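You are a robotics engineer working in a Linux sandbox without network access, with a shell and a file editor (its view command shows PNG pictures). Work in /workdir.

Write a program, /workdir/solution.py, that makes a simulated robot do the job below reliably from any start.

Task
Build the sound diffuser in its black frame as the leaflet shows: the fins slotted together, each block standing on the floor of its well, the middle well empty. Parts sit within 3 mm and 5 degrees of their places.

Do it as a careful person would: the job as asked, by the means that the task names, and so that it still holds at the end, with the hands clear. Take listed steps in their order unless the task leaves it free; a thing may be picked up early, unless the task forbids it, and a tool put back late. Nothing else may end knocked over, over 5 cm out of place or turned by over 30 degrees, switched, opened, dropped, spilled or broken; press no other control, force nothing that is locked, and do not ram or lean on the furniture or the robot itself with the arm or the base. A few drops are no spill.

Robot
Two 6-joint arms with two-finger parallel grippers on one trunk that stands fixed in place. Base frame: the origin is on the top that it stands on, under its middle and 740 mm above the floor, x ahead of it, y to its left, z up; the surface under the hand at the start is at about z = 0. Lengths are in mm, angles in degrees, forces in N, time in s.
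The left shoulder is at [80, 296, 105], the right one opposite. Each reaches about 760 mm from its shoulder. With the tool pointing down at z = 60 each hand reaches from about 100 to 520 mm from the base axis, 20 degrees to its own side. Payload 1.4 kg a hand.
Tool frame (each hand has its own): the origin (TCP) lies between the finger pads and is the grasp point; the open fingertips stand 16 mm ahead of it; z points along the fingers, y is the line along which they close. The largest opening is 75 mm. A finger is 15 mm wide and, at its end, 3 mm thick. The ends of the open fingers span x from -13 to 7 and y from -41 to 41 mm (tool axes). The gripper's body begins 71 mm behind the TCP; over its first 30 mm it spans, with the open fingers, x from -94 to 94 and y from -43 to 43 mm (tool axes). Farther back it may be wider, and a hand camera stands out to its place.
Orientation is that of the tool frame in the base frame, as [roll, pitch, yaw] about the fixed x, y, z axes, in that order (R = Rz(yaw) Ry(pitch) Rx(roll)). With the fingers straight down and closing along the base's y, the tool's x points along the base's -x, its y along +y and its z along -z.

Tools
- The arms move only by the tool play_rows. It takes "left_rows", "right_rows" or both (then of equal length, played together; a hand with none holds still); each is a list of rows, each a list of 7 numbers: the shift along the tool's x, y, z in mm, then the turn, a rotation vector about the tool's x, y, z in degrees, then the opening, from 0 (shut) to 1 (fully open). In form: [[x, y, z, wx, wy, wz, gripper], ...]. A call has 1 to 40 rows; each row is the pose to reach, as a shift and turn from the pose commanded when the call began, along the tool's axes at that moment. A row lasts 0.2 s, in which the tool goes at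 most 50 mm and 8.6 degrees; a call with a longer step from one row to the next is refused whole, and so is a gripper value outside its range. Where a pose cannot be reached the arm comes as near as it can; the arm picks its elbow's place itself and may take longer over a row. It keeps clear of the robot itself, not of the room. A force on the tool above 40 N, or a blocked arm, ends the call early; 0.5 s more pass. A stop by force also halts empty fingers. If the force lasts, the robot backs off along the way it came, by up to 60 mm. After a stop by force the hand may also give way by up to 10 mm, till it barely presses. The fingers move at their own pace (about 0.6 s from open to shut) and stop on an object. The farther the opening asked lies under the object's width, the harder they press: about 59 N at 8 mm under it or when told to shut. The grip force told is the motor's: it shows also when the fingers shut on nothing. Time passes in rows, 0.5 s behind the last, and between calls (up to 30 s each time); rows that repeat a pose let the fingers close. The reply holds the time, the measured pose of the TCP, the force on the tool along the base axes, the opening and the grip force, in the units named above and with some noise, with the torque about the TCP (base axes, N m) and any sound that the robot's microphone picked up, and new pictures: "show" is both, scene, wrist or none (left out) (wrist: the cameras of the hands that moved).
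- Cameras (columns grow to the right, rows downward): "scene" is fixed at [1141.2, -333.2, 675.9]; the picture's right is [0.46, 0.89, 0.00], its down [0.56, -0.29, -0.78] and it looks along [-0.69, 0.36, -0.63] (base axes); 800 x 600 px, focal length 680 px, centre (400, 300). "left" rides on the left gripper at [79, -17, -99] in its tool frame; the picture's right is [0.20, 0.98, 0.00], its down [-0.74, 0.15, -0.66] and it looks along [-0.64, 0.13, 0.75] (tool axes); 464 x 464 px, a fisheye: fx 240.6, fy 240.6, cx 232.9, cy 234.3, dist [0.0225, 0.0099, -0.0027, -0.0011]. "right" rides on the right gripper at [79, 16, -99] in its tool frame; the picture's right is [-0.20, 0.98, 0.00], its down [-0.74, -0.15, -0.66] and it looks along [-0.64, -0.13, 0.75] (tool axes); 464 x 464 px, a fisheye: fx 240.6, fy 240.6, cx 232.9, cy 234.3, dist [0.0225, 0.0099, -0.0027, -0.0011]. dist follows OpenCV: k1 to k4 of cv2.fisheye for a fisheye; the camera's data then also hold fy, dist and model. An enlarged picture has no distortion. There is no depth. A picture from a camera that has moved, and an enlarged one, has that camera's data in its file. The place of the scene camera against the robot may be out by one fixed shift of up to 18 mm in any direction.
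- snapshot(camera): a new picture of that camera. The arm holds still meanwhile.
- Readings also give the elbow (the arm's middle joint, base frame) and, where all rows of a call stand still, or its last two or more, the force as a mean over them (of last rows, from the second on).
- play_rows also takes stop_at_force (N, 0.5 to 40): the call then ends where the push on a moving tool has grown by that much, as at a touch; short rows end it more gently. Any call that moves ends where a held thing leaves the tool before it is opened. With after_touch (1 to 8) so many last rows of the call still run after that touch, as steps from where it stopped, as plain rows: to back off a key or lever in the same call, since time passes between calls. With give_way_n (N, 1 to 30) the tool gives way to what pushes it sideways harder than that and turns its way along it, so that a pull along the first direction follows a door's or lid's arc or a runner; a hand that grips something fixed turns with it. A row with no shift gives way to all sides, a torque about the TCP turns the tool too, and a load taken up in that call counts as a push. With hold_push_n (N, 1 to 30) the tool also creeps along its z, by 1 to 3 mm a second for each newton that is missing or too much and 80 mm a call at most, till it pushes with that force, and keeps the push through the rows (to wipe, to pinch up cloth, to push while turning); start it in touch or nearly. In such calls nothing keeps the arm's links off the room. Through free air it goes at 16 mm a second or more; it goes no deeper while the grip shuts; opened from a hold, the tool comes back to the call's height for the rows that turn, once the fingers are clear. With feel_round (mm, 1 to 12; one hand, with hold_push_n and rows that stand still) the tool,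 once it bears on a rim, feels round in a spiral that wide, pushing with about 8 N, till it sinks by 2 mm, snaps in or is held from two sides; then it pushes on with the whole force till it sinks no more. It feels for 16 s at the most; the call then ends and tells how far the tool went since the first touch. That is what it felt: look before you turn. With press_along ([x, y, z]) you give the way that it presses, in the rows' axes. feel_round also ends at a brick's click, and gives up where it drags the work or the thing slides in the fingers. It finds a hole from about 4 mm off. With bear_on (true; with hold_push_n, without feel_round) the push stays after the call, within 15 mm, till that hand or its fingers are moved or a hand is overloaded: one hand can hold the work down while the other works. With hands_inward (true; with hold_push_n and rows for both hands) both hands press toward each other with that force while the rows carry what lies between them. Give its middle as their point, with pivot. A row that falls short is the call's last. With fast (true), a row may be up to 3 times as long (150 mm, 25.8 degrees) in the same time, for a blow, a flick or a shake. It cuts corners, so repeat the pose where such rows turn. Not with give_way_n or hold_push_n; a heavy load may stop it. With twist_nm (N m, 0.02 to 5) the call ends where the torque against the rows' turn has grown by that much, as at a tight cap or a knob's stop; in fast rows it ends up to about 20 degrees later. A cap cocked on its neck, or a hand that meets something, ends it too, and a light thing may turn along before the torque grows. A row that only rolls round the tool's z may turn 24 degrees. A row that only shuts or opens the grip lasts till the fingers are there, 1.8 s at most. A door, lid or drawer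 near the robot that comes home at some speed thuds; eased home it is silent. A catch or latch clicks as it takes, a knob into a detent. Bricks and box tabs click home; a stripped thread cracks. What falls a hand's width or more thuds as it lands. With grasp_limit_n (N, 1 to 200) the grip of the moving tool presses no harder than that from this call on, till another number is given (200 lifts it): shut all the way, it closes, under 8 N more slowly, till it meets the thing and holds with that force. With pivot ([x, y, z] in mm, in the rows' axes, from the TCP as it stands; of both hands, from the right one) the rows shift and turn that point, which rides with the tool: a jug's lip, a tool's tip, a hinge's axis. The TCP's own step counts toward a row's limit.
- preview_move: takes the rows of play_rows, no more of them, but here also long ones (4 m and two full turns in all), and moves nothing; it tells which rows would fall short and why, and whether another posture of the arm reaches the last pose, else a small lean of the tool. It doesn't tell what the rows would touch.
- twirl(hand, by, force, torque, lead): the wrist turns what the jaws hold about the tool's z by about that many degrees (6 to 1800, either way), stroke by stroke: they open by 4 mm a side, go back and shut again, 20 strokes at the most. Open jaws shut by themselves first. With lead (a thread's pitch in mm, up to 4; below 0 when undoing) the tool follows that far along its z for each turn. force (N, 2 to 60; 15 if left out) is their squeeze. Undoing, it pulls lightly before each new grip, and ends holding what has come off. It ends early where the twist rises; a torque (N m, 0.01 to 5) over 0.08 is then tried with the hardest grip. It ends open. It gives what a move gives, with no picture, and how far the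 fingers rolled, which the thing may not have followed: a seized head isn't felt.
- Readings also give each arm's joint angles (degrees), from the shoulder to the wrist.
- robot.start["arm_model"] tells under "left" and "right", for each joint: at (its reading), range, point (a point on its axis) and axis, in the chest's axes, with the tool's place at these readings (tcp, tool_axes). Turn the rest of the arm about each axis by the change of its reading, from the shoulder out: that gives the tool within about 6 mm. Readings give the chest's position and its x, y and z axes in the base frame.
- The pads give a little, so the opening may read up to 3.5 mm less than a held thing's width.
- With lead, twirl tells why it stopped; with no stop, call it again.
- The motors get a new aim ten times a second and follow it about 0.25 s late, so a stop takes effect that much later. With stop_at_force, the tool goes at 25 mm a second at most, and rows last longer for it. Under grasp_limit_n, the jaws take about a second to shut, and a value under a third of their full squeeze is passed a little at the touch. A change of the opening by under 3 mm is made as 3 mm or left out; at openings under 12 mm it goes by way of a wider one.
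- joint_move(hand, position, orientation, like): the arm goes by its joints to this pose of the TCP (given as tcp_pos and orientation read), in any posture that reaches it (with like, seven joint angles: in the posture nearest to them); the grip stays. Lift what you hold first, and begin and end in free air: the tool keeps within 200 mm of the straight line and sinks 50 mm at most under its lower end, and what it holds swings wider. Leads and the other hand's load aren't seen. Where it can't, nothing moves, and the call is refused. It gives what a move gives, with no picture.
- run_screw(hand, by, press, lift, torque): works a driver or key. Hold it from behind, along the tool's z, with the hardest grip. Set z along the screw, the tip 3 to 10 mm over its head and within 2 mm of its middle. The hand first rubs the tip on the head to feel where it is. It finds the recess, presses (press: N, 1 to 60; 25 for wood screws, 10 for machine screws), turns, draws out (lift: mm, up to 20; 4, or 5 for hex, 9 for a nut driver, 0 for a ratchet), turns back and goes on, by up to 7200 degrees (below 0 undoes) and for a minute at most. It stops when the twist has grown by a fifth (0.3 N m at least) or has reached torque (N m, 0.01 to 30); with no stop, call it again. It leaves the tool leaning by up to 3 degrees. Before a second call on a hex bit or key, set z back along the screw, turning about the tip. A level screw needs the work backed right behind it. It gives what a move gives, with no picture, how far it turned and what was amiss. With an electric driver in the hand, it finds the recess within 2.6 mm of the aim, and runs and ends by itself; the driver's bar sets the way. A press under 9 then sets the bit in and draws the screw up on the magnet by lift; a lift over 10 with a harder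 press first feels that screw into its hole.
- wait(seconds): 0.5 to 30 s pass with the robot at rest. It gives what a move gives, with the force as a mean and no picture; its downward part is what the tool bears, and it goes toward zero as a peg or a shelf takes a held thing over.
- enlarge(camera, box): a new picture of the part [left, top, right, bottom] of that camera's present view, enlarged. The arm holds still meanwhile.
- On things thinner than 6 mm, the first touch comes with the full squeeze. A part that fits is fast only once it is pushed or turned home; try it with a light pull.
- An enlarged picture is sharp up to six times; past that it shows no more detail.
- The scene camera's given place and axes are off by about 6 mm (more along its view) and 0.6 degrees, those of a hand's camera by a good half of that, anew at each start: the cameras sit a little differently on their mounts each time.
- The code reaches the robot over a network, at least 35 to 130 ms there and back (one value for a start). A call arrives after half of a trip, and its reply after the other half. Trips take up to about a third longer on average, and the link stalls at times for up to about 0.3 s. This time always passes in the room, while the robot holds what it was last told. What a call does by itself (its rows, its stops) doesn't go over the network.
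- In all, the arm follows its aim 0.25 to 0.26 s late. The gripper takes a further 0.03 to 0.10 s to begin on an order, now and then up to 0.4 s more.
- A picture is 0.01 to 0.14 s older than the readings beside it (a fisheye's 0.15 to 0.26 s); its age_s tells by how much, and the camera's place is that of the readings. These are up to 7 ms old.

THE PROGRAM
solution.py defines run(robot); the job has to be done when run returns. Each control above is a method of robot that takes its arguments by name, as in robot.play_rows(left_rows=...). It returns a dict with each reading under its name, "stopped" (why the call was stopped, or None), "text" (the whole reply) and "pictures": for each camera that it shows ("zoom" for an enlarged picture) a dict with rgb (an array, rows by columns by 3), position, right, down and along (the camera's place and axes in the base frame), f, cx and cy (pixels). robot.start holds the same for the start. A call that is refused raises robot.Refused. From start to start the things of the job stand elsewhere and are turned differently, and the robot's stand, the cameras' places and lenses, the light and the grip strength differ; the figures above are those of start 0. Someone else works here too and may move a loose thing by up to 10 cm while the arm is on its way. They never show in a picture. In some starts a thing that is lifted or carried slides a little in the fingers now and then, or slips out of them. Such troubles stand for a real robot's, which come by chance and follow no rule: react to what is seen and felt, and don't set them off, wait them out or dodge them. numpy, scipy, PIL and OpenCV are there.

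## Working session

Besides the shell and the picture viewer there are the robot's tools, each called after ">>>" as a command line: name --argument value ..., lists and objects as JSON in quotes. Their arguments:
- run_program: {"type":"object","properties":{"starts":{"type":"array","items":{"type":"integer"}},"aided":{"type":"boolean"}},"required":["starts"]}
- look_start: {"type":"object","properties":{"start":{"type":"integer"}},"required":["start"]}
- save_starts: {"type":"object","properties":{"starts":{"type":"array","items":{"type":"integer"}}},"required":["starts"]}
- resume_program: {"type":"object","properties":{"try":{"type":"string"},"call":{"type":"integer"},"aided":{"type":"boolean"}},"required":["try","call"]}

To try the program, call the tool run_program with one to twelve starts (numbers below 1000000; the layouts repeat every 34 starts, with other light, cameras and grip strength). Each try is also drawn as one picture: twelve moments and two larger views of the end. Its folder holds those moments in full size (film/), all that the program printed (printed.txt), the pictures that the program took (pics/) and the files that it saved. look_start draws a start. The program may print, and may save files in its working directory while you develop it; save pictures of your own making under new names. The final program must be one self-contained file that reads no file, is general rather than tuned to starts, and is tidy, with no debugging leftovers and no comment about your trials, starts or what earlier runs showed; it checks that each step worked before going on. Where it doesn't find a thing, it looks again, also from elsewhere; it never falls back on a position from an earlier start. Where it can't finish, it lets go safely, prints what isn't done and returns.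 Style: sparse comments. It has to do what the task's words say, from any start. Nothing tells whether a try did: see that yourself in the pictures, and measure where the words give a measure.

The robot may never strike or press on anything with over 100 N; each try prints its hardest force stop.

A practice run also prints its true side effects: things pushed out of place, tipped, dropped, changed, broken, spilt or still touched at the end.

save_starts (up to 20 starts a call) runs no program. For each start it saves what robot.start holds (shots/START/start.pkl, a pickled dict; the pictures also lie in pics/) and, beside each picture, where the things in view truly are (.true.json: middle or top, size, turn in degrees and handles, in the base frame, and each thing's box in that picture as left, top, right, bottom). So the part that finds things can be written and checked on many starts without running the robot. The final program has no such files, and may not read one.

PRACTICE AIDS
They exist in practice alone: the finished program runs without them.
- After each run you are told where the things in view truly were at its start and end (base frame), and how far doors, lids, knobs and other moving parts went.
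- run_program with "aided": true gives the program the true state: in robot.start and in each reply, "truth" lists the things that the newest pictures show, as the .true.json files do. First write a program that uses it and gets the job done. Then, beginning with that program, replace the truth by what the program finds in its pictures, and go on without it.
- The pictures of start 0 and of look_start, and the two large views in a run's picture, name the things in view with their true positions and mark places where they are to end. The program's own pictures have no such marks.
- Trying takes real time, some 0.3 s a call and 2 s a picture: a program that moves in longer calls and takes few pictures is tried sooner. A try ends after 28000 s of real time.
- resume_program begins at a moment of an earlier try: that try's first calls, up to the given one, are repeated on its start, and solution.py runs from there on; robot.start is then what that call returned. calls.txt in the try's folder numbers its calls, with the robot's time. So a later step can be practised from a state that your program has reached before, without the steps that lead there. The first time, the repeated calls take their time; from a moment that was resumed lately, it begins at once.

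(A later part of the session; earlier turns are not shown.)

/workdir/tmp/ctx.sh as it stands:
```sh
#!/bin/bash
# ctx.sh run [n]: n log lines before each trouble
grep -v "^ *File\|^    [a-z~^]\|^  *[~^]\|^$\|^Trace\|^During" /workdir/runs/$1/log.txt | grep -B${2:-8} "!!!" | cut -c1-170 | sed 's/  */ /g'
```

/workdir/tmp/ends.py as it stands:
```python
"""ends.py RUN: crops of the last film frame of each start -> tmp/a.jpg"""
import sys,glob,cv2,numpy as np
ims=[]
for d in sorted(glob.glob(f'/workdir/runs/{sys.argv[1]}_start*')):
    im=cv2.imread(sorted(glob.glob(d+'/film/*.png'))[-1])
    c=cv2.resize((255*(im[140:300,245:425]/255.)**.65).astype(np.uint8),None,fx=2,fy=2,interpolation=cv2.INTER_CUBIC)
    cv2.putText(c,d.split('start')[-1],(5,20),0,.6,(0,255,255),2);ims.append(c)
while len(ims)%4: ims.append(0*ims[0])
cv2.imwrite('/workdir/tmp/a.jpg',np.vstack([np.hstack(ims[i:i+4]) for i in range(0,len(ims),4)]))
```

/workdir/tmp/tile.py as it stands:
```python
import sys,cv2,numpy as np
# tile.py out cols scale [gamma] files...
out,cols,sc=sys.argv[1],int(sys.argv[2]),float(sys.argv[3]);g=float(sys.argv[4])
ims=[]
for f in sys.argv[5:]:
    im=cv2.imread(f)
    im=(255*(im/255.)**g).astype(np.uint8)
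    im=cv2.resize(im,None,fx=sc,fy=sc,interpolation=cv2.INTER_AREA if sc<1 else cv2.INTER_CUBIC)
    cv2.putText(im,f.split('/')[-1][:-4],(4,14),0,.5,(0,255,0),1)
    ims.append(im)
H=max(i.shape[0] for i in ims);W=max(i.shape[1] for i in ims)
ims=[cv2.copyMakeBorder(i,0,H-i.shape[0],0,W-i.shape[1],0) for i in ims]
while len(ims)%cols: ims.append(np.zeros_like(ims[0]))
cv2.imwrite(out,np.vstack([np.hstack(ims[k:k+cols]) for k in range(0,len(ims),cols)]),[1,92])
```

>>> run_program --starts '[151,152,153,154,155,156,157,158,159,160,161,179]'

```text
start 151: the program ran to its end; ended at 867 s after 416 calls; force stops 0; side effects: none; picture: runs/045_start151/film.png
truly, at the start (base frame, mm): diffuser frame middle [526.0, -79.0, 18.0], turned 4.0 degrees; long fin middle [760.0, 37.0, 22.0], turned 0.0 degrees; long fin middle [760.0, 75.0, 22.0], turned 0.0 degrees; short fin middle [760.0, -115.0, 22.0], turned 0.0 degrees; short fin middle [760.0, -77.0, 22.0], turned 0.0 degrees; short fin middle [760.0, -39.0, 22.0], turned 0.0 degrees; short fin middle [760.0, -1.0, 22.0], turned 0.0 degrees; maple diffuser block middle [320.0, -157.0, 25.0], turned 20.0 degrees; maple diffuser block middle [389.0, -208.0, 25.0], turned -23.0 degrees; maple diffuser block middle [324.0, -240.0, 25.0], turned -3.0 degrees; maple diffuser block middle [324.0, -81.0, 25.0], turned 6.0 degrees; bamboo diffuser block middle [249.0, -50.0, 34.0], turned 7.0 degrees; bamboo diffuser block middle [194.0, -43.0, 34.0], turned -4.0 degrees; bamboo diffuser block middle [188.0, 80.0, 34.0], turned 7.0 degrees; padauk diffuser block middle [325.0, 21.0, 43.0], turned -5.0 degrees; padauk diffuser block middle [260.0, 27.0, 43.0], turned -4.0 degrees
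truly, at the end (base frame, mm): diffuser frame middle [502.0, -88.0, 18.0], turned -5.0 degrees; long fin middle [503.0, -68.0, 35.0], turned -5.0 degrees; long fin middle [500.0, -109.0, 35.0], turned -5.0 degrees; short fin middle [563.0, -93.0, 35.0], turned 85.0 degrees; short fin middle [522.0, -90.0, 35.0], turned 85.0 degrees; short fin middle [481.0, -87.0, 35.0], turned 86.0 degrees; short fin middle [441.0, -83.0, 35.0], turned 86.0 degrees; maple diffuser block middle [464.0, -44.0, 43.0], turned -4.0 degrees; maple diffuser block middle [584.0, -95.0, 43.0], turned -5.0 degrees; maple diffuser block middle [539.0, -132.0, 43.0], turned -5.0 degrees; maple diffuser block middle [457.0, -126.0, 43.0], turned -4.0 degrees; bamboo diffuser block middle [499.0, -129.0, 52.0], turned -94.0 degrees; bamboo diffuser block middle [546.0, -51.0, 52.0], turned -95.0 degrees; bamboo diffuser block middle [420.0, -82.0, 52.0], turned -4.0 degrees; padauk diffuser block middle [423.0, -41.0, 61.0], turned -95.0 degrees; padauk diffuser block middle [543.0, -91.0, 61.0], turned -95.0 degrees
405 Setback: the frame is not where it was
The diffuser is built.

start 152: the program ran to its end; ended at 875 s after 404 calls; force stops 0; side effects: none; picture: runs/045_start152/film.png
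truly, at the start (base frame, mm): diffuser frame middle [502.0, -71.0, 18.0], turned 9.0 degrees; long fin middle [760.0, 37.0, 22.0], turned 0.0 degrees; long fin middle [760.0, 75.0, 22.0], turned 0.0 degrees; short fin middle [760.0, -115.0, 22.0], turned 0.0 degrees; short fin middle [760.0, -77.0, 22.0], turned 0.0 degrees; short fin middle [760.0, -39.0, 22.0], turned 0.0 degrees; short fin middle [760.0, -1.0, 22.0], turned 0.0 degrees; maple diffuser block middle [367.0, -206.0, 25.0], turned 12.0 degrees; maple diffuser block middle [330.0, -101.0, 25.0], turned 12.0 degrees; maple diffuser block middle [168.0, -88.0, 25.0], turned -29.0 degrees; maple diffuser block middle [338.0, -21.0, 25.0], turned 6.0 degrees; bamboo diffuser block middle [262.0, -25.0, 34.0], turned -10.0 degrees; bamboo diffuser block middle [292.0, -173.0, 34.0], turned 7.0 degrees; bamboo diffuser block middle [102.0, -34.0, 34.0], turned 5.0 degrees; padauk diffuser block middle [384.0, 64.0, 43.0], turned 30.0 degrees; padauk diffuser block middle [255.0, 48.0, 43.0], turned -33.0 degrees
truly, at the end (base frame, mm): diffuser frame middle [504.0, -82.0, 18.0], turned -5.0 degrees; long fin middle [506.0, -62.0, 35.0], turned -5.0 degrees; long fin middle [502.0, -103.0, 35.0], turned -5.0 degrees; short fin middle [566.0, -88.0, 35.0], turned 85.0 degrees; short fin middle [524.0, -85.0, 35.0], turned 85.0 degrees; short fin middle [484.0, -81.0, 35.0], turned 85.0 degrees; short fin middle [443.0, -77.0, 35.0], turned 85.0 degrees; maple diffuser block middle [460.0, -120.0, 43.0], turned -5.0 degrees; maple diffuser block middle [467.0, -38.0, 43.0], turned -5.0 degrees; maple diffuser block middle [586.0, -90.0, 43.0], turned -95.0 degrees; maple diffuser block middle [541.0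, -127.0, 43.0], turned -5.0 degrees; bamboo diffuser block middle [422.0, -76.0, 52.0], turned -95.0 degrees; bamboo diffuser block middle [548.0, -46.0, 52.0], turned -5.0 degrees; bamboo diffuser block middle [500.0, -124.0, 52.0], turned -95.0 degrees; padauk diffuser block middle [426.0, -35.0, 61.0], turned -5.0 degrees; padauk diffuser block middle [545.0, -86.0, 61.0], turned -95.0 degrees
192 Setback: a maple part is not where it was
The diffuser is built.

start 153: the program ran to its end; ended at 866 s after 418 calls; force stops 0; side effects: none; picture: runs/045_start153/film.png
truly, at the start (base frame, mm): diffuser frame middle [521.0, -17.0, 18.0], turned 2.0 degrees; long fin middle [760.0, 37.0, 22.0], turned 0.0 degrees; long fin middle [760.0, 75.0, 22.0], turned 0.0 degrees; short fin middle [760.0, -115.0, 22.0], turned 0.0 degrees; short fin middle [760.0, -77.0, 22.0], turned 0.0 degrees; short fin middle [760.0, -39.0, 22.0], turned 0.0 degrees; short fin middle [760.0, -1.0, 22.0], turned 0.0 degrees; maple diffuser block middle [416.0, -201.0, 25.0], turned 13.0 degrees; maple diffuser block middle [324.0, -176.0, 25.0], turned -3.0 degrees; maple diffuser block middle [158.0, -156.0, 25.0], turned 27.0 degrees; maple diffuser block middle [332.0, -20.0, 25.0], turned 32.0 degrees; bamboo diffuser block middle [262.0, -36.0, 34.0], turned 15.0 degrees; bamboo diffuser block middle [201.0, -45.0, 34.0], turned 8.0 degrees; bamboo diffuser block middle [103.0, -73.0, 34.0], turned -20.0 degrees; padauk diffuser block middle [322.0, 54.0, 43.0], turned -20.0 degrees; padauk diffuser block middle [254.0, 31.0, 43.0], turned -1.0 degrees
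truly, at the end (base frame, mm): diffuser frame middle [509.0, -22.0, 18.0], turned -5.0 degrees; long fin middle [511.0, -2.0, 35.0], turned -5.0 degrees; long fin middle [507.0, -42.0, 35.0], turned -5.0 degrees; short fin middle [570.0, -28.0, 35.0], turned 85.0 degrees; short fin middle [529.0, -24.0, 35.0], turned 85.0 degrees; short fin middle [489.0, -20.0, 35.0], turned 85.0 degrees; short fin middle [448.0, -17.0, 35.0], turned 85.0 degrees; maple diffuser block middle [590.0, -30.0, 43.0], turned -5.0 degrees; maple diffuser block middle [472.0, 22.0, 43.0], turned -5.0 degrees; maple diffuser block middle [546.0, -67.0, 43.0], turned -5.0 degrees; maple diffuser block middle [465.0, -59.0, 43.0], turned -5.0 degrees; bamboo diffuser block middle [505.0, -63.0, 52.0], turned -5.0 degrees; bamboo diffuser block middle [553.0, 15.0, 52.0], turned -96.0 degrees; bamboo diffuser block middle [427.0, -15.0, 52.0], turned -95.0 degrees; padauk diffuser block middle [431.0, 26.0, 61.0], turned -95.0 degrees; padauk diffuser block middle [549.0, -26.0, 61.0], turned -95.0 degrees
249 Setback: stopped in row 11 (right hand): the held thing left the tool;
The diffuser is built.

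start 154: the program ran to its end; ended at 799 s after 392 calls; force stops 0; side effects: none; picture: runs/045_start154/film.png
truly, at the start (base frame, mm): diffuser frame middle [502.0, -93.0, 18.0], turned 5.0 degrees; long fin middle [760.0, 37.0, 22.0], turned 0.0 degrees; long fin middle [760.0, 75.0, 22.0], turned 0.0 degrees; short fin middle [760.0, -115.0, 22.0], turned 0.0 degrees; short fin middle [760.0, -77.0, 22.0], turned 0.0 degrees; short fin middle [760.0, -39.0, 22.0], turned 0.0 degrees; short fin middle [760.0, -1.0, 22.0], turned 0.0 degrees; maple diffuser block middle [342.0, -185.0, 25.0], turned -19.0 degrees; maple diffuser block middle [270.0, -188.0, 25.0], turned -27.0 degrees; maple diffuser block middle [144.0, -68.0, 25.0], turned -5.0 degrees; maple diffuser block middle [454.0, 39.0, 25.0], turned 33.0 degrees; bamboo diffuser block middle [262.0, -43.0, 34.0], turned 10.0 degrees; bamboo diffuser block middle [195.0, -169.0, 34.0], turned -26.0 degrees; bamboo diffuser block middle [185.0, 8.0, 34.0], turned -29.0 degrees; padauk diffuser block middle [338.0, 31.0, 43.0], turned -20.0 degrees; padauk diffuser block middle [278.0, 27.0, 43.0], turned -14.0 degrees
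truly, at the end (base frame, mm): diffuser frame middle [501.0, -106.0, 18.0], turned -5.0 degrees; long fin middle [503.0, -86.0, 35.0], turned -5.0 degrees; long fin middle [500.0, -127.0, 35.0], turned -5.0 degrees; short fin middle [563.0, -112.0, 35.0], turned 85.0 degrees; short fin middle [522.0, -108.0, 35.0], turned 85.0 degrees; short fin middle [481.0, -105.0, 35.0], turned 85.0 degrees; short fin middle [440.0, -101.0, 35.0], turned 85.0 degrees; maple diffuser block middle [464.0, -62.0, 43.0], turned -4.0 degrees; maple diffuser block middle [583.0, -113.0, 43.0], turned -95.0 degrees; maple diffuser block middle [538.0, -151.0, 43.0], turned -95.0 degrees; maple diffuser block middle [457.0, -144.0, 43.0], turned -5.0 degrees; bamboo diffuser block middle [498.0, -147.0, 52.0], turned -5.0 degrees; bamboo diffuser block middle [546.0, -69.0, 52.0], turned -5.0 degrees; bamboo diffuser block middle [420.0, -99.0, 52.0], turned -95.0 degrees; padauk diffuser block middle [423.0, -59.0, 61.0], turned -95.0 degrees; padauk diffuser block middle [586.0, -73.0, 61.0], turned -95.0 degrees
The diffuser is built.

start 155: the program ran to its end; ended at 821 s after 385 calls; force stops 0; side effects: none; picture: runs/045_start155/film.png
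truly, at the start (base frame, mm): diffuser frame middle [504.0, -17.0, 18.0], turned 11.0 degrees; long fin middle [760.0, 37.0, 22.0], turned 0.0 degrees; long fin middle [760.0, 75.0, 22.0], turned 0.0 degrees; short fin middle [760.0, -115.0, 22.0], turned 0.0 degrees; short fin middle [760.0, -77.0, 22.0], turned 0.0 degrees; short fin middle [760.0, -39.0, 22.0], turned 0.0 degrees; short fin middle [760.0, -1.0, 22.0], turned 0.0 degrees; maple diffuser block middle [340.0, -141.0, 25.0], turned -12.0 degrees; maple diffuser block middle [254.0, -92.0, 25.0], turned 12.0 degrees; maple diffuser block middle [154.0, -85.0, 25.0], turned 37.0 degrees; maple diffuser block middle [338.0, -63.0, 25.0], turned 12.0 degrees; bamboo diffuser block middle [267.0, -164.0, 34.0], turned -10.0 degrees; bamboo diffuser block middle [272.0, -22.0, 34.0], turned -10.0 degrees; bamboo diffuser block middle [84.0, -72.0, 34.0], turned -23.0 degrees; padauk diffuser block middle [337.0, 14.0, 43.0], turned 3.0 degrees; padauk diffuser block middle [259.0, 38.0, 43.0], turned 7.0 degrees
truly, at the end (base frame, mm): diffuser frame middle [509.0, -30.0, 18.0], turned -4.0 degrees; long fin middle [510.0, -9.0, 35.0], turned -4.0 degrees; long fin middle [507.0, -50.0, 35.0], turned -4.0 degrees; short fin middle [570.0, -34.0, 35.0], turned 86.0 degrees; short fin middle [529.0, -31.0, 35.0], turned 86.0 degrees; short fin middle [488.0, -29.0, 35.0], turned 86.0 degrees; short fin middle [447.0, -26.0, 35.0], turned 86.0 degrees; maple diffuser block middle [470.0, 14.0, 43.0], turned -4.0 degrees; maple diffuser block middle [546.0, -74.0, 43.0], turned -4.0 degrees; maple diffuser block middle [591.0, -36.0, 43.0], turned -4.0 degrees; maple diffuser block middle [465.0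, -68.0, 43.0], turned -4.0 degrees; bamboo diffuser block middle [505.0, -71.0, 52.0], turned -4.0 degrees; bamboo diffuser block middle [427.0, -24.0, 52.0], turned -94.0 degrees; bamboo diffuser block middle [552.0, 8.0, 52.0], turned -95.0 degrees; padauk diffuser block middle [430.0, 17.0, 61.0], turned -4.0 degrees; padauk diffuser block middle [549.0, -33.0, 61.0], turned -94.0 degrees
The diffuser is built.

start 156: the program ran to its end; ended at 810 s after 392 calls; force stops 0; side effects: none; picture: runs/045_start156/film.png
truly, at the start (base frame, mm): diffuser frame middle [502.0, -65.0, 18.0], turned -7.0 degrees; long fin middle [760.0, 37.0, 22.0], turned 0.0 degrees; long fin middle [760.0, 75.0, 22.0], turned 0.0 degrees; short fin middle [760.0, -115.0, 22.0], turned 0.0 degrees; short fin middle [760.0, -77.0, 22.0], turned 0.0 degrees; short fin middle [760.0, -39.0, 22.0], turned 0.0 degrees; short fin middle [760.0, -1.0, 22.0], turned 0.0 degrees; maple diffuser block middle [417.0, -214.0, 25.0], turned -2.0 degrees; maple diffuser block middle [276.0, -229.0, 25.0], turned -27.0 degrees; maple diffuser block middle [186.0, -147.0, 25.0], turned -15.0 degrees; maple diffuser block middle [325.0, -21.0, 25.0], turned 19.0 degrees; bamboo diffuser block middle [259.0, -51.0, 34.0], turned -4.0 degrees; bamboo diffuser block middle [188.0, -53.0, 34.0], turned 7.0 degrees; bamboo diffuser block middle [114.0, -121.0, 34.0], turned 26.0 degrees; padauk diffuser block middle [362.0, 61.0, 43.0], turned 8.0 degrees; padauk diffuser block middle [256.0, 51.0, 43.0], turned -19.0 degrees
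truly, at the end (base frame, mm): diffuser frame middle [513.0, -75.0, 18.0], turned -11.0 degrees; long fin middle [517.0, -56.0, 35.0], turned -11.0 degrees; long fin middle [509.0, -96.0, 35.0], turned -11.0 degrees; short fin middle [573.0, -88.0, 35.0], turned 79.0 degrees; short fin middle [533.0, -80.0, 35.0], turned 79.0 degrees; short fin middle [493.0, -72.0, 35.0], turned 79.0 degrees; short fin middle [452.0, -64.0, 35.0], turned 79.0 degrees; maple diffuser block middle [480.0, -27.0, 43.0], turned -11.0 degrees; maple diffuser block middle [545.0, -124.0, 43.0], turned -101.0 degrees; maple diffuser block middle [593.0, -92.0, 43.0], turned -11.0 degrees; maple diffuser block middle [465.0, -108.0, 43.0], turned -11.0 degrees; bamboo diffuser block middle [432.0, -60.0, 52.0], turned -101.0 degrees; bamboo diffuser block middle [505.0, -116.0, 52.0], turned -101.0 degrees; bamboo diffuser block middle [561.0, -43.0, 52.0], turned -102.0 degrees; padauk diffuser block middle [440.0, -20.0, 61.0], turned -101.0 degrees; padauk diffuser block middle [553.0, -84.0, 61.0], turned -102.0 degrees
The diffuser is built.

start 157: the program ran to its end; ended at 847 s after 412 calls; force stops 0; side effects: none; picture: runs/045_start157/film.png
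truly, at the start (base frame, mm): diffuser frame middle [513.0, -79.0, 18.0], turned 7.0 degrees; long fin middle [760.0, 37.0, 22.0], turned 0.0 degrees; long fin middle [760.0, 75.0, 22.0], turned 0.0 degrees; short fin middle [760.0, -115.0, 22.0], turned 0.0 degrees; short fin middle [760.0, -77.0, 22.0], turned 0.0 degrees; short fin middle [760.0, -39.0, 22.0], turned 0.0 degrees; short fin middle [760.0, -1.0, 22.0], turned 0.0 degrees; maple diffuser block middle [459.0, -231.0, 25.0], turned -16.0 degrees; maple diffuser block middle [324.0, -180.0, 25.0], turned -10.0 degrees; maple diffuser block middle [310.0, -108.0, 25.0], turned 2.0 degrees; maple diffuser block middle [344.0, -52.0, 25.0], turned -1.0 degrees; bamboo diffuser block middle [263.0, -41.0, 34.0], turned 13.0 degrees; bamboo diffuser block middle [202.0, -56.0, 34.0], turned -6.0 degrees; bamboo diffuser block middle [115.0, -62.0, 34.0], turned -2.0 degrees; padauk diffuser block middle [328.0, 31.0, 43.0], turned -12.0 degrees; padauk diffuser block middle [308.0, 95.0, 43.0], turned -11.0 degrees
truly, at the end (base frame, mm): diffuser frame middle [503.0, -87.0, 18.0], turned -5.0 degrees; long fin middle [505.0, -67.0, 35.0], turned -5.0 degrees; long fin middle [501.0, -107.0, 35.0], turned -5.0 degrees; short fin middle [564.0, -93.0, 35.0], turned 84.0 degrees; short fin middle [523.0, -89.0, 35.0], turned 84.0 degrees; short fin middle [483.0, -85.0, 35.0], turned 84.0 degrees; short fin middle [442.0, -82.0, 35.0], turned 85.0 degrees; maple diffuser block middle [585.0, -95.0, 43.0], turned -5.0 degrees; maple diffuser block middle [540.0, -132.0, 43.0], turned -5.0 degrees; maple diffuser block middle [466.0, -43.0, 43.0], turned -5.0 degrees; maple diffuser block middle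 [459.0, -124.0, 43.0], turned -5.0 degrees; bamboo diffuser block middle [421.0, -80.0, 52.0], turned -5.0 degrees; bamboo diffuser block middle [499.0, -128.0, 52.0], turned -95.0 degrees; bamboo diffuser block middle [548.0, -51.0, 52.0], turned -96.0 degrees; padauk diffuser block middle [544.0, -91.0, 61.0], turned -95.0 degrees; padauk diffuser block middle [425.0, -39.0, 61.0], turned -95.0 degrees
The diffuser is built.

start 158: the program ran to its end; ended at 819 s after 381 calls; force stops 0; side effects: none; picture: runs/045_start158/film.png
truly, at the start (base frame, mm): diffuser frame middle [503.0, -37.0, 18.0], turned 11.0 degrees; long fin middle [760.0, 37.0, 22.0], turned 0.0 degrees; long fin middle [760.0, 75.0, 22.0], turned 0.0 degrees; short fin middle [760.0, -115.0, 22.0], turned 0.0 degrees; short fin middle [760.0, -77.0, 22.0], turned 0.0 degrees; short fin middle [760.0, -39.0, 22.0], turned 0.0 degrees; short fin middle [760.0, -1.0, 22.0], turned 0.0 degrees; maple diffuser block middle [339.0, -171.0, 25.0], turned 7.0 degrees; maple diffuser block middle [250.0, -160.0, 25.0], turned -2.0 degrees; maple diffuser block middle [173.0, -121.0, 25.0], turned -30.0 degrees; maple diffuser block middle [315.0, -108.0, 25.0], turned 17.0 degrees; bamboo diffuser block middle [265.0, -50.0, 34.0], turned 9.0 degrees; bamboo diffuser block middle [184.0, -53.0, 34.0], turned -22.0 degrees; bamboo diffuser block middle [96.0, -23.0, 34.0], turned 23.0 degrees; padauk diffuser block middle [324.0, 48.0, 43.0], turned -3.0 degrees; padauk diffuser block middle [256.0, 27.0, 43.0], turned 9.0 degrees
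truly, at the end (base frame, mm): diffuser frame middle [505.0, -53.0, 18.0], turned -4.0 degrees; long fin middle [506.0, -33.0, 35.0], turned -4.0 degrees; long fin middle [503.0, -74.0, 35.0], turned -4.0 degrees; short fin middle [566.0, -59.0, 35.0], turned 85.0 degrees; short fin middle [525.0, -55.0, 35.0], turned 85.0 degrees; short fin middle [484.0, -52.0, 35.0], turned 86.0 degrees; short fin middle [444.0, -49.0, 35.0], turned 86.0 degrees; maple diffuser block middle [467.0, -9.0, 43.0], turned -4.0 degrees; maple diffuser block middle [542.0, -98.0, 43.0], turned -4.0 degrees; maple diffuser block middle [587.0, -61.0, 43.0], turned 175.0 degrees; maple diffuser block middle [461.0, -92.0, 43.0], turned -5.0 degrees; bamboo diffuser block middle [423.0, -48.0, 52.0], turned -4.0 degrees; bamboo diffuser block middle [549.0, -16.0, 52.0], turned -95.0 degrees; bamboo diffuser block middle [501.0, -95.0, 52.0], turned -4.0 degrees; padauk diffuser block middle [426.0, -7.0, 61.0], turned -95.0 degrees; padauk diffuser block middle [590.0, -19.0, 61.0], turned -95.0 degrees
The diffuser is built.

start 159: the program ran to its end; ended at 884 s after 407 calls; force stops 0; side effects: none; picture: runs/045_start159/film.png
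truly, at the start (base frame, mm): diffuser frame middle [497.0, -11.0, 18.0], turned 1.0 degrees; long fin middle [760.0, 37.0, 22.0], turned 0.0 degrees; long fin middle [760.0, 75.0, 22.0], turned 0.0 degrees; short fin middle [760.0, -115.0, 22.0], turned 0.0 degrees; short fin middle [760.0, -77.0, 22.0], turned 0.0 degrees; short fin middle [760.0, -39.0, 22.0], turned 0.0 degrees; short fin middle [760.0, -1.0, 22.0], turned 0.0 degrees; maple diffuser block middle [334.0, -209.0, 25.0], turned 8.0 degrees; maple diffuser block middle [393.0, -204.0, 25.0], turned 26.0 degrees; maple diffuser block middle [250.0, -159.0, 25.0], turned 15.0 degrees; maple diffuser block middle [335.0, -113.0, 25.0], turned 0.0 degrees; bamboo diffuser block middle [395.0, -126.0, 34.0], turned 22.0 degrees; bamboo diffuser block middle [209.0, -37.0, 34.0], turned -20.0 degrees; bamboo diffuser block middle [91.0, -40.0, 34.0], turned 22.0 degrees; padauk diffuser block middle [283.0, -48.0, 43.0], turned 106.0 degrees; padauk diffuser block middle [241.0, 61.0, 43.0], turned 2.0 degrees
truly, at the end (base frame, mm): diffuser frame middle [509.0, -19.0, 18.0], turned -5.0 degrees; long fin middle [511.0, 1.0, 35.0], turned -5.0 degrees; long fin middle [508.0, -39.0, 35.0], turned -5.0 degrees; short fin middle [570.0, -24.0, 35.0], turned 85.0 degrees; short fin middle [530.0, -21.0, 35.0], turned 85.0 degrees; short fin middle [489.0, -17.0, 35.0], turned 85.0 degrees; short fin middle [448.0, -14.0, 35.0], turned 85.0 degrees; maple diffuser block middle [472.0, 25.0, 43.0], turned -5.0 degrees; maple diffuser block middle [591.0, -26.0, 43.0], turned -95.0 degrees; maple diffuser block middle [546.0, -63.0, 43.0], turned -5.0 degrees; maple diffuser block middle [465.0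, -56.0, 43.0], turned -5.0 degrees; bamboo diffuser block middle [428.0, -12.0, 52.0], turned -5.0 degrees; bamboo diffuser block middle [506.0, -60.0, 52.0], turned -95.0 degrees; bamboo diffuser block middle [553.0, 18.0, 52.0], turned -96.0 degrees; padauk diffuser block middle [594.0, 14.0, 61.0], turned 85.0 degrees; padauk diffuser block middle [431.0, 28.0, 61.0], turned -5.0 degrees
The diffuser is built.

start 160: the program ran to its end; ended at 821 s after 395 calls; force stops 0; side effects: none; picture: runs/045_start160/film.png
truly, at the start (base frame, mm): diffuser frame middle [501.0, -98.0, 18.0], turned 7.0 degrees; long fin middle [760.0, 37.0, 22.0], turned 0.0 degrees; long fin middle [760.0, 75.0, 22.0], turned 0.0 degrees; short fin middle [760.0, -115.0, 22.0], turned 0.0 degrees; short fin middle [760.0, -77.0, 22.0], turned 0.0 degrees; short fin middle [760.0, -39.0, 22.0], turned 0.0 degrees; short fin middle [760.0, -1.0, 22.0], turned 0.0 degrees; maple diffuser block middle [339.0, -171.0, 25.0], turned -22.0 degrees; maple diffuser block middle [265.0, -233.0, 25.0], turned -28.0 degrees; maple diffuser block middle [274.0, -121.0, 25.0], turned 38.0 degrees; maple diffuser block middle [336.0, -51.0, 25.0], turned 2.0 degrees; bamboo diffuser block middle [270.0, -44.0, 34.0], turned 16.0 degrees; bamboo diffuser block middle [195.0, -51.0, 34.0], turned -6.0 degrees; bamboo diffuser block middle [109.0, -35.0, 34.0], turned -11.0 degrees; padauk diffuser block middle [417.0, 73.0, 43.0], turned -22.0 degrees; padauk diffuser block middle [273.0, 24.0, 43.0], turned 0.0 degrees
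truly, at the end (base frame, mm): diffuser frame middle [498.0, -106.0, 18.0], turned -4.0 degrees; long fin middle [499.0, -86.0, 35.0], turned -4.0 degrees; long fin middle [496.0, -127.0, 35.0], turned -4.0 degrees; short fin middle [559.0, -111.0, 35.0], turned 86.0 degrees; short fin middle [518.0, -108.0, 35.0], turned 86.0 degrees; short fin middle [477.0, -105.0, 35.0], turned 86.0 degrees; short fin middle [437.0, -102.0, 35.0], turned 86.0 degrees; maple diffuser block middle [460.0, -63.0, 43.0], turned -94.0 degrees; maple diffuser block middle [580.0, -112.0, 43.0], turned -94.0 degrees; maple diffuser block middle [536.0, -151.0, 43.0], turned -4.0 degrees; maple diffuser block middle [454.0, -145.0, 43.0], turned -4.0 degrees; bamboo diffuser block middle [416.0, -101.0, 52.0], turned -4.0 degrees; bamboo diffuser block middle [495.0, -148.0, 52.0], turned -94.0 degrees; bamboo diffuser block middle [541.0, -68.0, 52.0], turned -94.0 degrees; padauk diffuser block middle [419.0, -60.0, 61.0], turned -94.0 degrees; padauk diffuser block middle [539.0, -109.0, 61.0], turned -94.0 degrees
The diffuser is built.

start 161: the program ran to its end; ended at 847 s after 398 calls; force stops 0; side effects: none; picture: runs/045_start161/film.png
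truly, at the start (base frame, mm): diffuser frame middle [510.0, -97.0, 18.0], turned 21.0 degrees; long fin middle [760.0, 37.0, 22.0], turned 0.0 degrees; long fin middle [760.0, 75.0, 22.0], turned 0.0 degrees; short fin middle [760.0, -115.0, 22.0], turned 0.0 degrees; short fin middle [760.0, -77.0, 22.0], turned 0.0 degrees; short fin middle [760.0, -39.0, 22.0], turned 0.0 degrees; short fin middle [760.0, -1.0, 22.0], turned 0.0 degrees; maple diffuser block middle [313.0, -183.0, 25.0], turned 26.0 degrees; maple diffuser block middle [290.0, -109.0, 25.0], turned -7.0 degrees; maple diffuser block middle [207.0, -196.0, 25.0], turned 16.0 degrees; maple diffuser block middle [343.0, -54.0, 25.0], turned 9.0 degrees; bamboo diffuser block middle [272.0, -41.0, 34.0], turned -24.0 degrees; bamboo diffuser block middle [169.0, 42.0, 34.0], turned -12.0 degrees; bamboo diffuser block middle [189.0, -45.0, 34.0], turned 21.0 degrees; padauk diffuser block middle [336.0, 22.0, 43.0], turned 4.0 degrees; padauk diffuser block middle [254.0, 92.0, 43.0], turned 20.0 degrees
truly, at the end (base frame, mm): diffuser frame middle [500.0, -108.0, 18.0], turned -4.0 degrees; long fin middle [502.0, -88.0, 35.0], turned -4.0 degrees; long fin middle [499.0, -128.0, 35.0], turned -4.0 degrees; short fin middle [561.0, -112.0, 35.0], turned 86.0 degrees; short fin middle [520.0, -109.0, 35.0], turned 86.0 degrees; short fin middle [480.0, -107.0, 35.0], turned 86.0 degrees; short fin middle [439.0, -104.0, 35.0], turned 86.0 degrees; maple diffuser block middle [538.0, -152.0, 43.0], turned -4.0 degrees; maple diffuser block middle [462.0, -64.0, 43.0], turned -93.0 degrees; maple diffuser block middle [582.0, -114.0, 43.0], turned -94.0 degrees; maple diffuser block middle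 [457.0, -146.0, 43.0], turned -4.0 degrees; bamboo diffuser block middle [497.0, -149.0, 52.0], turned -94.0 degrees; bamboo diffuser block middle [418.0, -102.0, 52.0], turned -94.0 degrees; bamboo diffuser block middle [544.0, -70.0, 52.0], turned -4.0 degrees; padauk diffuser block middle [541.0, -111.0, 61.0], turned -94.0 degrees; padauk diffuser block middle [421.0, -62.0, 61.0], turned -94.0 degrees
The diffuser is built.

start 179: the program ran to its end; ended at 914 s after 426 calls; force stops 0; side effects: none; picture: runs/045_start179/film.png
truly, at the start (base frame, mm): diffuser frame middle [542.0, -76.0, 18.0], turned 6.0 degrees; long fin middle [760.0, 35.0, 22.0], turned 0.0 degrees; long fin middle [761.0, 77.0, 25.0], turned 0.0 degrees; short fin middle [760.0, -115.0, 22.0], turned 0.0 degrees; short fin middle [760.0, -77.0, 22.0], turned 0.0 degrees; short fin middle [760.0, -39.0, 22.0], turned 0.0 degrees; short fin middle [760.0, -1.0, 22.0], turned 0.0 degrees; maple diffuser block middle [379.0, -151.0, 25.0], turned 20.0 degrees; maple diffuser block middle [214.0, -19.0, 25.0], turned -6.0 degrees; maple diffuser block middle [180.0, -191.0, 25.0], turned 17.0 degrees; maple diffuser block middle [340.0, -47.0, 25.0], turned 12.0 degrees; bamboo diffuser block middle [276.0, -36.0, 34.0], turned 7.0 degrees; bamboo diffuser block middle [299.0, -169.0, 34.0], turned 19.0 degrees; bamboo diffuser block middle [107.0, 14.0, 34.0], turned 19.0 degrees; padauk diffuser block middle [356.0, 28.0, 43.0], turned 5.0 degrees; padauk diffuser block middle [296.0, 22.0, 43.0], turned 7.0 degrees
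truly, at the end (base frame, mm): diffuser frame middle [499.0, -88.0, 18.0], turned 3.0 degrees; long fin middle [498.0, -68.0, 35.0], turned 3.0 degrees; long fin middle [500.0, -109.0, 35.0], turned 3.0 degrees; short fin middle [560.0, -86.0, 35.0], turned 93.0 degrees; short fin middle [519.0, -88.0, 35.0], turned 93.0 degrees; short fin middle [479.0, -90.0, 35.0], turned 93.0 degrees; short fin middle [438.0, -92.0, 35.0], turned 93.0 degrees; maple diffuser block middle [581.0, -85.0, 43.0], turned 2.0 degrees; maple diffuser block middle [456.0, -50.0, 43.0], turned -87.0 degrees; maple diffuser block middle [542.0, -128.0, 43.0], turned -87.0 degrees; maple diffuser block middle [461.0, -132.0, 43.0], turned 3.0 degrees; bamboo diffuser block middle [417.0, -93.0, 52.0], turned -87.0 degrees; bamboo diffuser block middle [538.0, -45.0, 52.0], turned 2.0 degrees; bamboo diffuser block middle [501.0, -130.0, 52.0], turned -87.0 degrees; padauk diffuser block middle [415.0, -52.0, 61.0], turned 3.0 degrees; padauk diffuser block middle [540.0, -87.0, 61.0], turned -88.0 degrees
25 Setback: stopped in row 5 (right hand): the held thing left the tool; 
415 Setback: the frame is not where it was
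The diffuser is built.
```

```bash
cd /workdir && cp -r src tmp/src_run045 && python tmp/ends.py 045 && ./tmp/ctx.sh 045_start179 14 | head -60
```

```text
#19 t45 play_rows 3 F [-0.4 -2.6 -3.2] gap 52.1 0.0 
 line to [161.18 -94.52 90.02] miss [-0.68 -1.23 0.67] [ 0.24 -0.19 0.1 ]
=== set_aside ('walnut', array([431.16, 78.91, 0. ]))
#20 t52 play_rows 14 F [-2. -0.8 0.2] gap 58.1 0.0 
#21 look at [425.7 72.81 137.75]
 fit walnut q0.84 n100 [-2. 1.11 -1.43] [-0.43 0.61 -0.05]
 fit walnut? q0.84 n100 [-1.97 1.12 -1.51] [-0.48 0.64 -0.09]
#22 t55 play_rows 6 F [2.5 1.8 0.1] gap 58.1 0.2 
 line to [426.76 74.28 98.86] miss [-0.06 -1.17 -0.46] [-0.17 0.37 -0.2 ]
#23 t56 play_rows 1 F [ 1.6 1.1 -0.5] gap 35.3 55.1 
#24 t57 play_rows 2 F [-5. -4. -2.3] gap 35.3 54.7 
 line to [426.49 73.26 122.3 ] miss [-1.95 -1.45 -2.31] [-0.21 0.24 0.04]
=== put_block ('walnut', array([427.36, 77.54, 22.66])) [375. 122.19 0. ]
#25 t59 play_rows 5 F [-0.4 -0.6 0. ] gap 0.0 40.5 stopped in row 5 (right hand): the held thing left the tool; the commanded pose is now the measured one
!!! TROUBLE Trouble('stopped in row 5 (right hand): the held thing left the tool; the commanded pose is now the measured one') g:1765 put_block:1320 travel:971 run:928 pl
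--
=== push_home
#410 t877 play_rows 31 F [ 3.3 -2. 2.3] gap 74.9 0.1 
#411 look at [ 470.37 -324.11 54.36]
 fit frame q0.69 n408 [-0.65 0.4 0.24] [-0.48 0.25 0.08]
 fit frame? q0.70 n406 [-0.67 0.49 0.26] [-0.48 0.25 0.03]
#412 t884 play_rows 26 F [-0.6 -8.1 0.2] gap 74.9 0.0 
 line to [ 543.22 -157.26 29.58] miss [ 5.56 -36.71 -10.96] [-6.36 -0.83 -2.44]
#413 t887 play_rows 9 F [ 3.7 -9.4 -0.7] gap 74.9 0.0 
 line to [ 538.77 -127.9 29.58] miss [ 10.66 -38.84 -9.77] [-6.69 -1.58 -2.56]
#414 t889 play_rows 6 F [-11.3 2.8 -2.3] gap 74.9 0.1 
 line to [ 549.51 -200.78 59.58] miss [-0.6 0.72 -0.25] [-0.2 0.02 0.26]
#415 look at [ 549.3 -200.06 59.63]
 fit frame q0.27 n422 [-12.88 -1.01 1.45] [ 0.03 -0.35 3.32]
 fit frame? q0.28 n402 [-12.86 -1.74 1.75] [ 0.12 -0.29 3.76]
!!! TROUBLE Trouble('the frame is not where it was') finish:1655 work:1632 g:1765 push_home:1477 check_frame:1218
```

View /workdir/tmp/a.jpg

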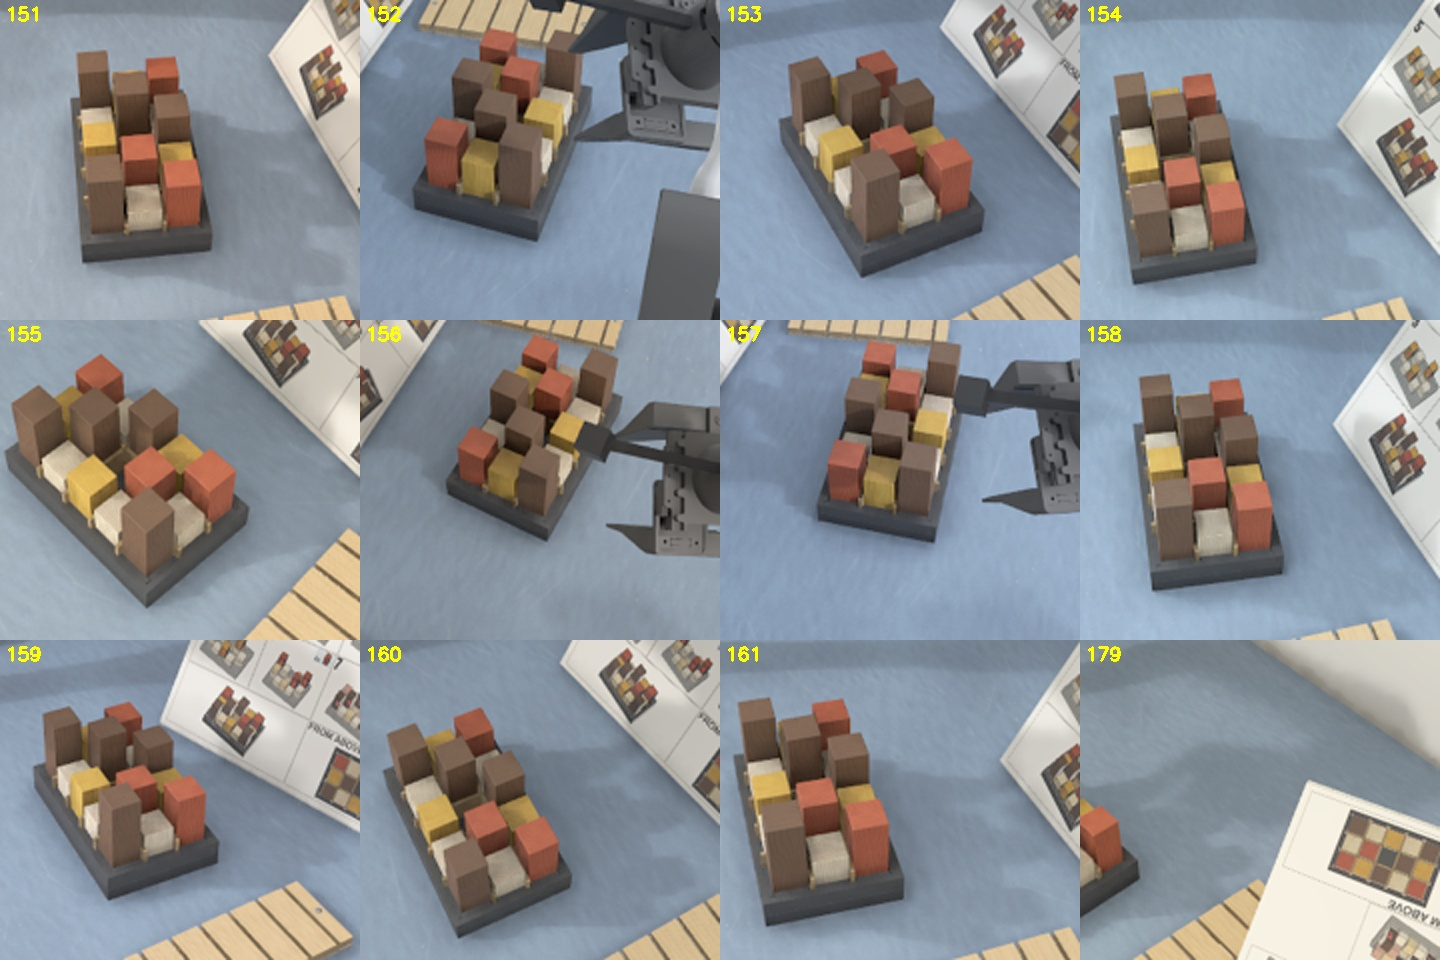

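```bash
cd /workdir && ls runs/045_start179/film | tail -3; ls runs/045_start179/*.jpg | tail -2; python tmp/tile.py tmp/a.jpg 2 0.8 0.8 $(ls runs/045_start179/film/*.png | tail -1) $(ls runs/045_start179/v*.jpg | tail -1)
```

```text
09_733s.png
10_818s.png
11_914s.png
runs/045_start179/v423.jpg
runs/045_start179/v425.jpg
```

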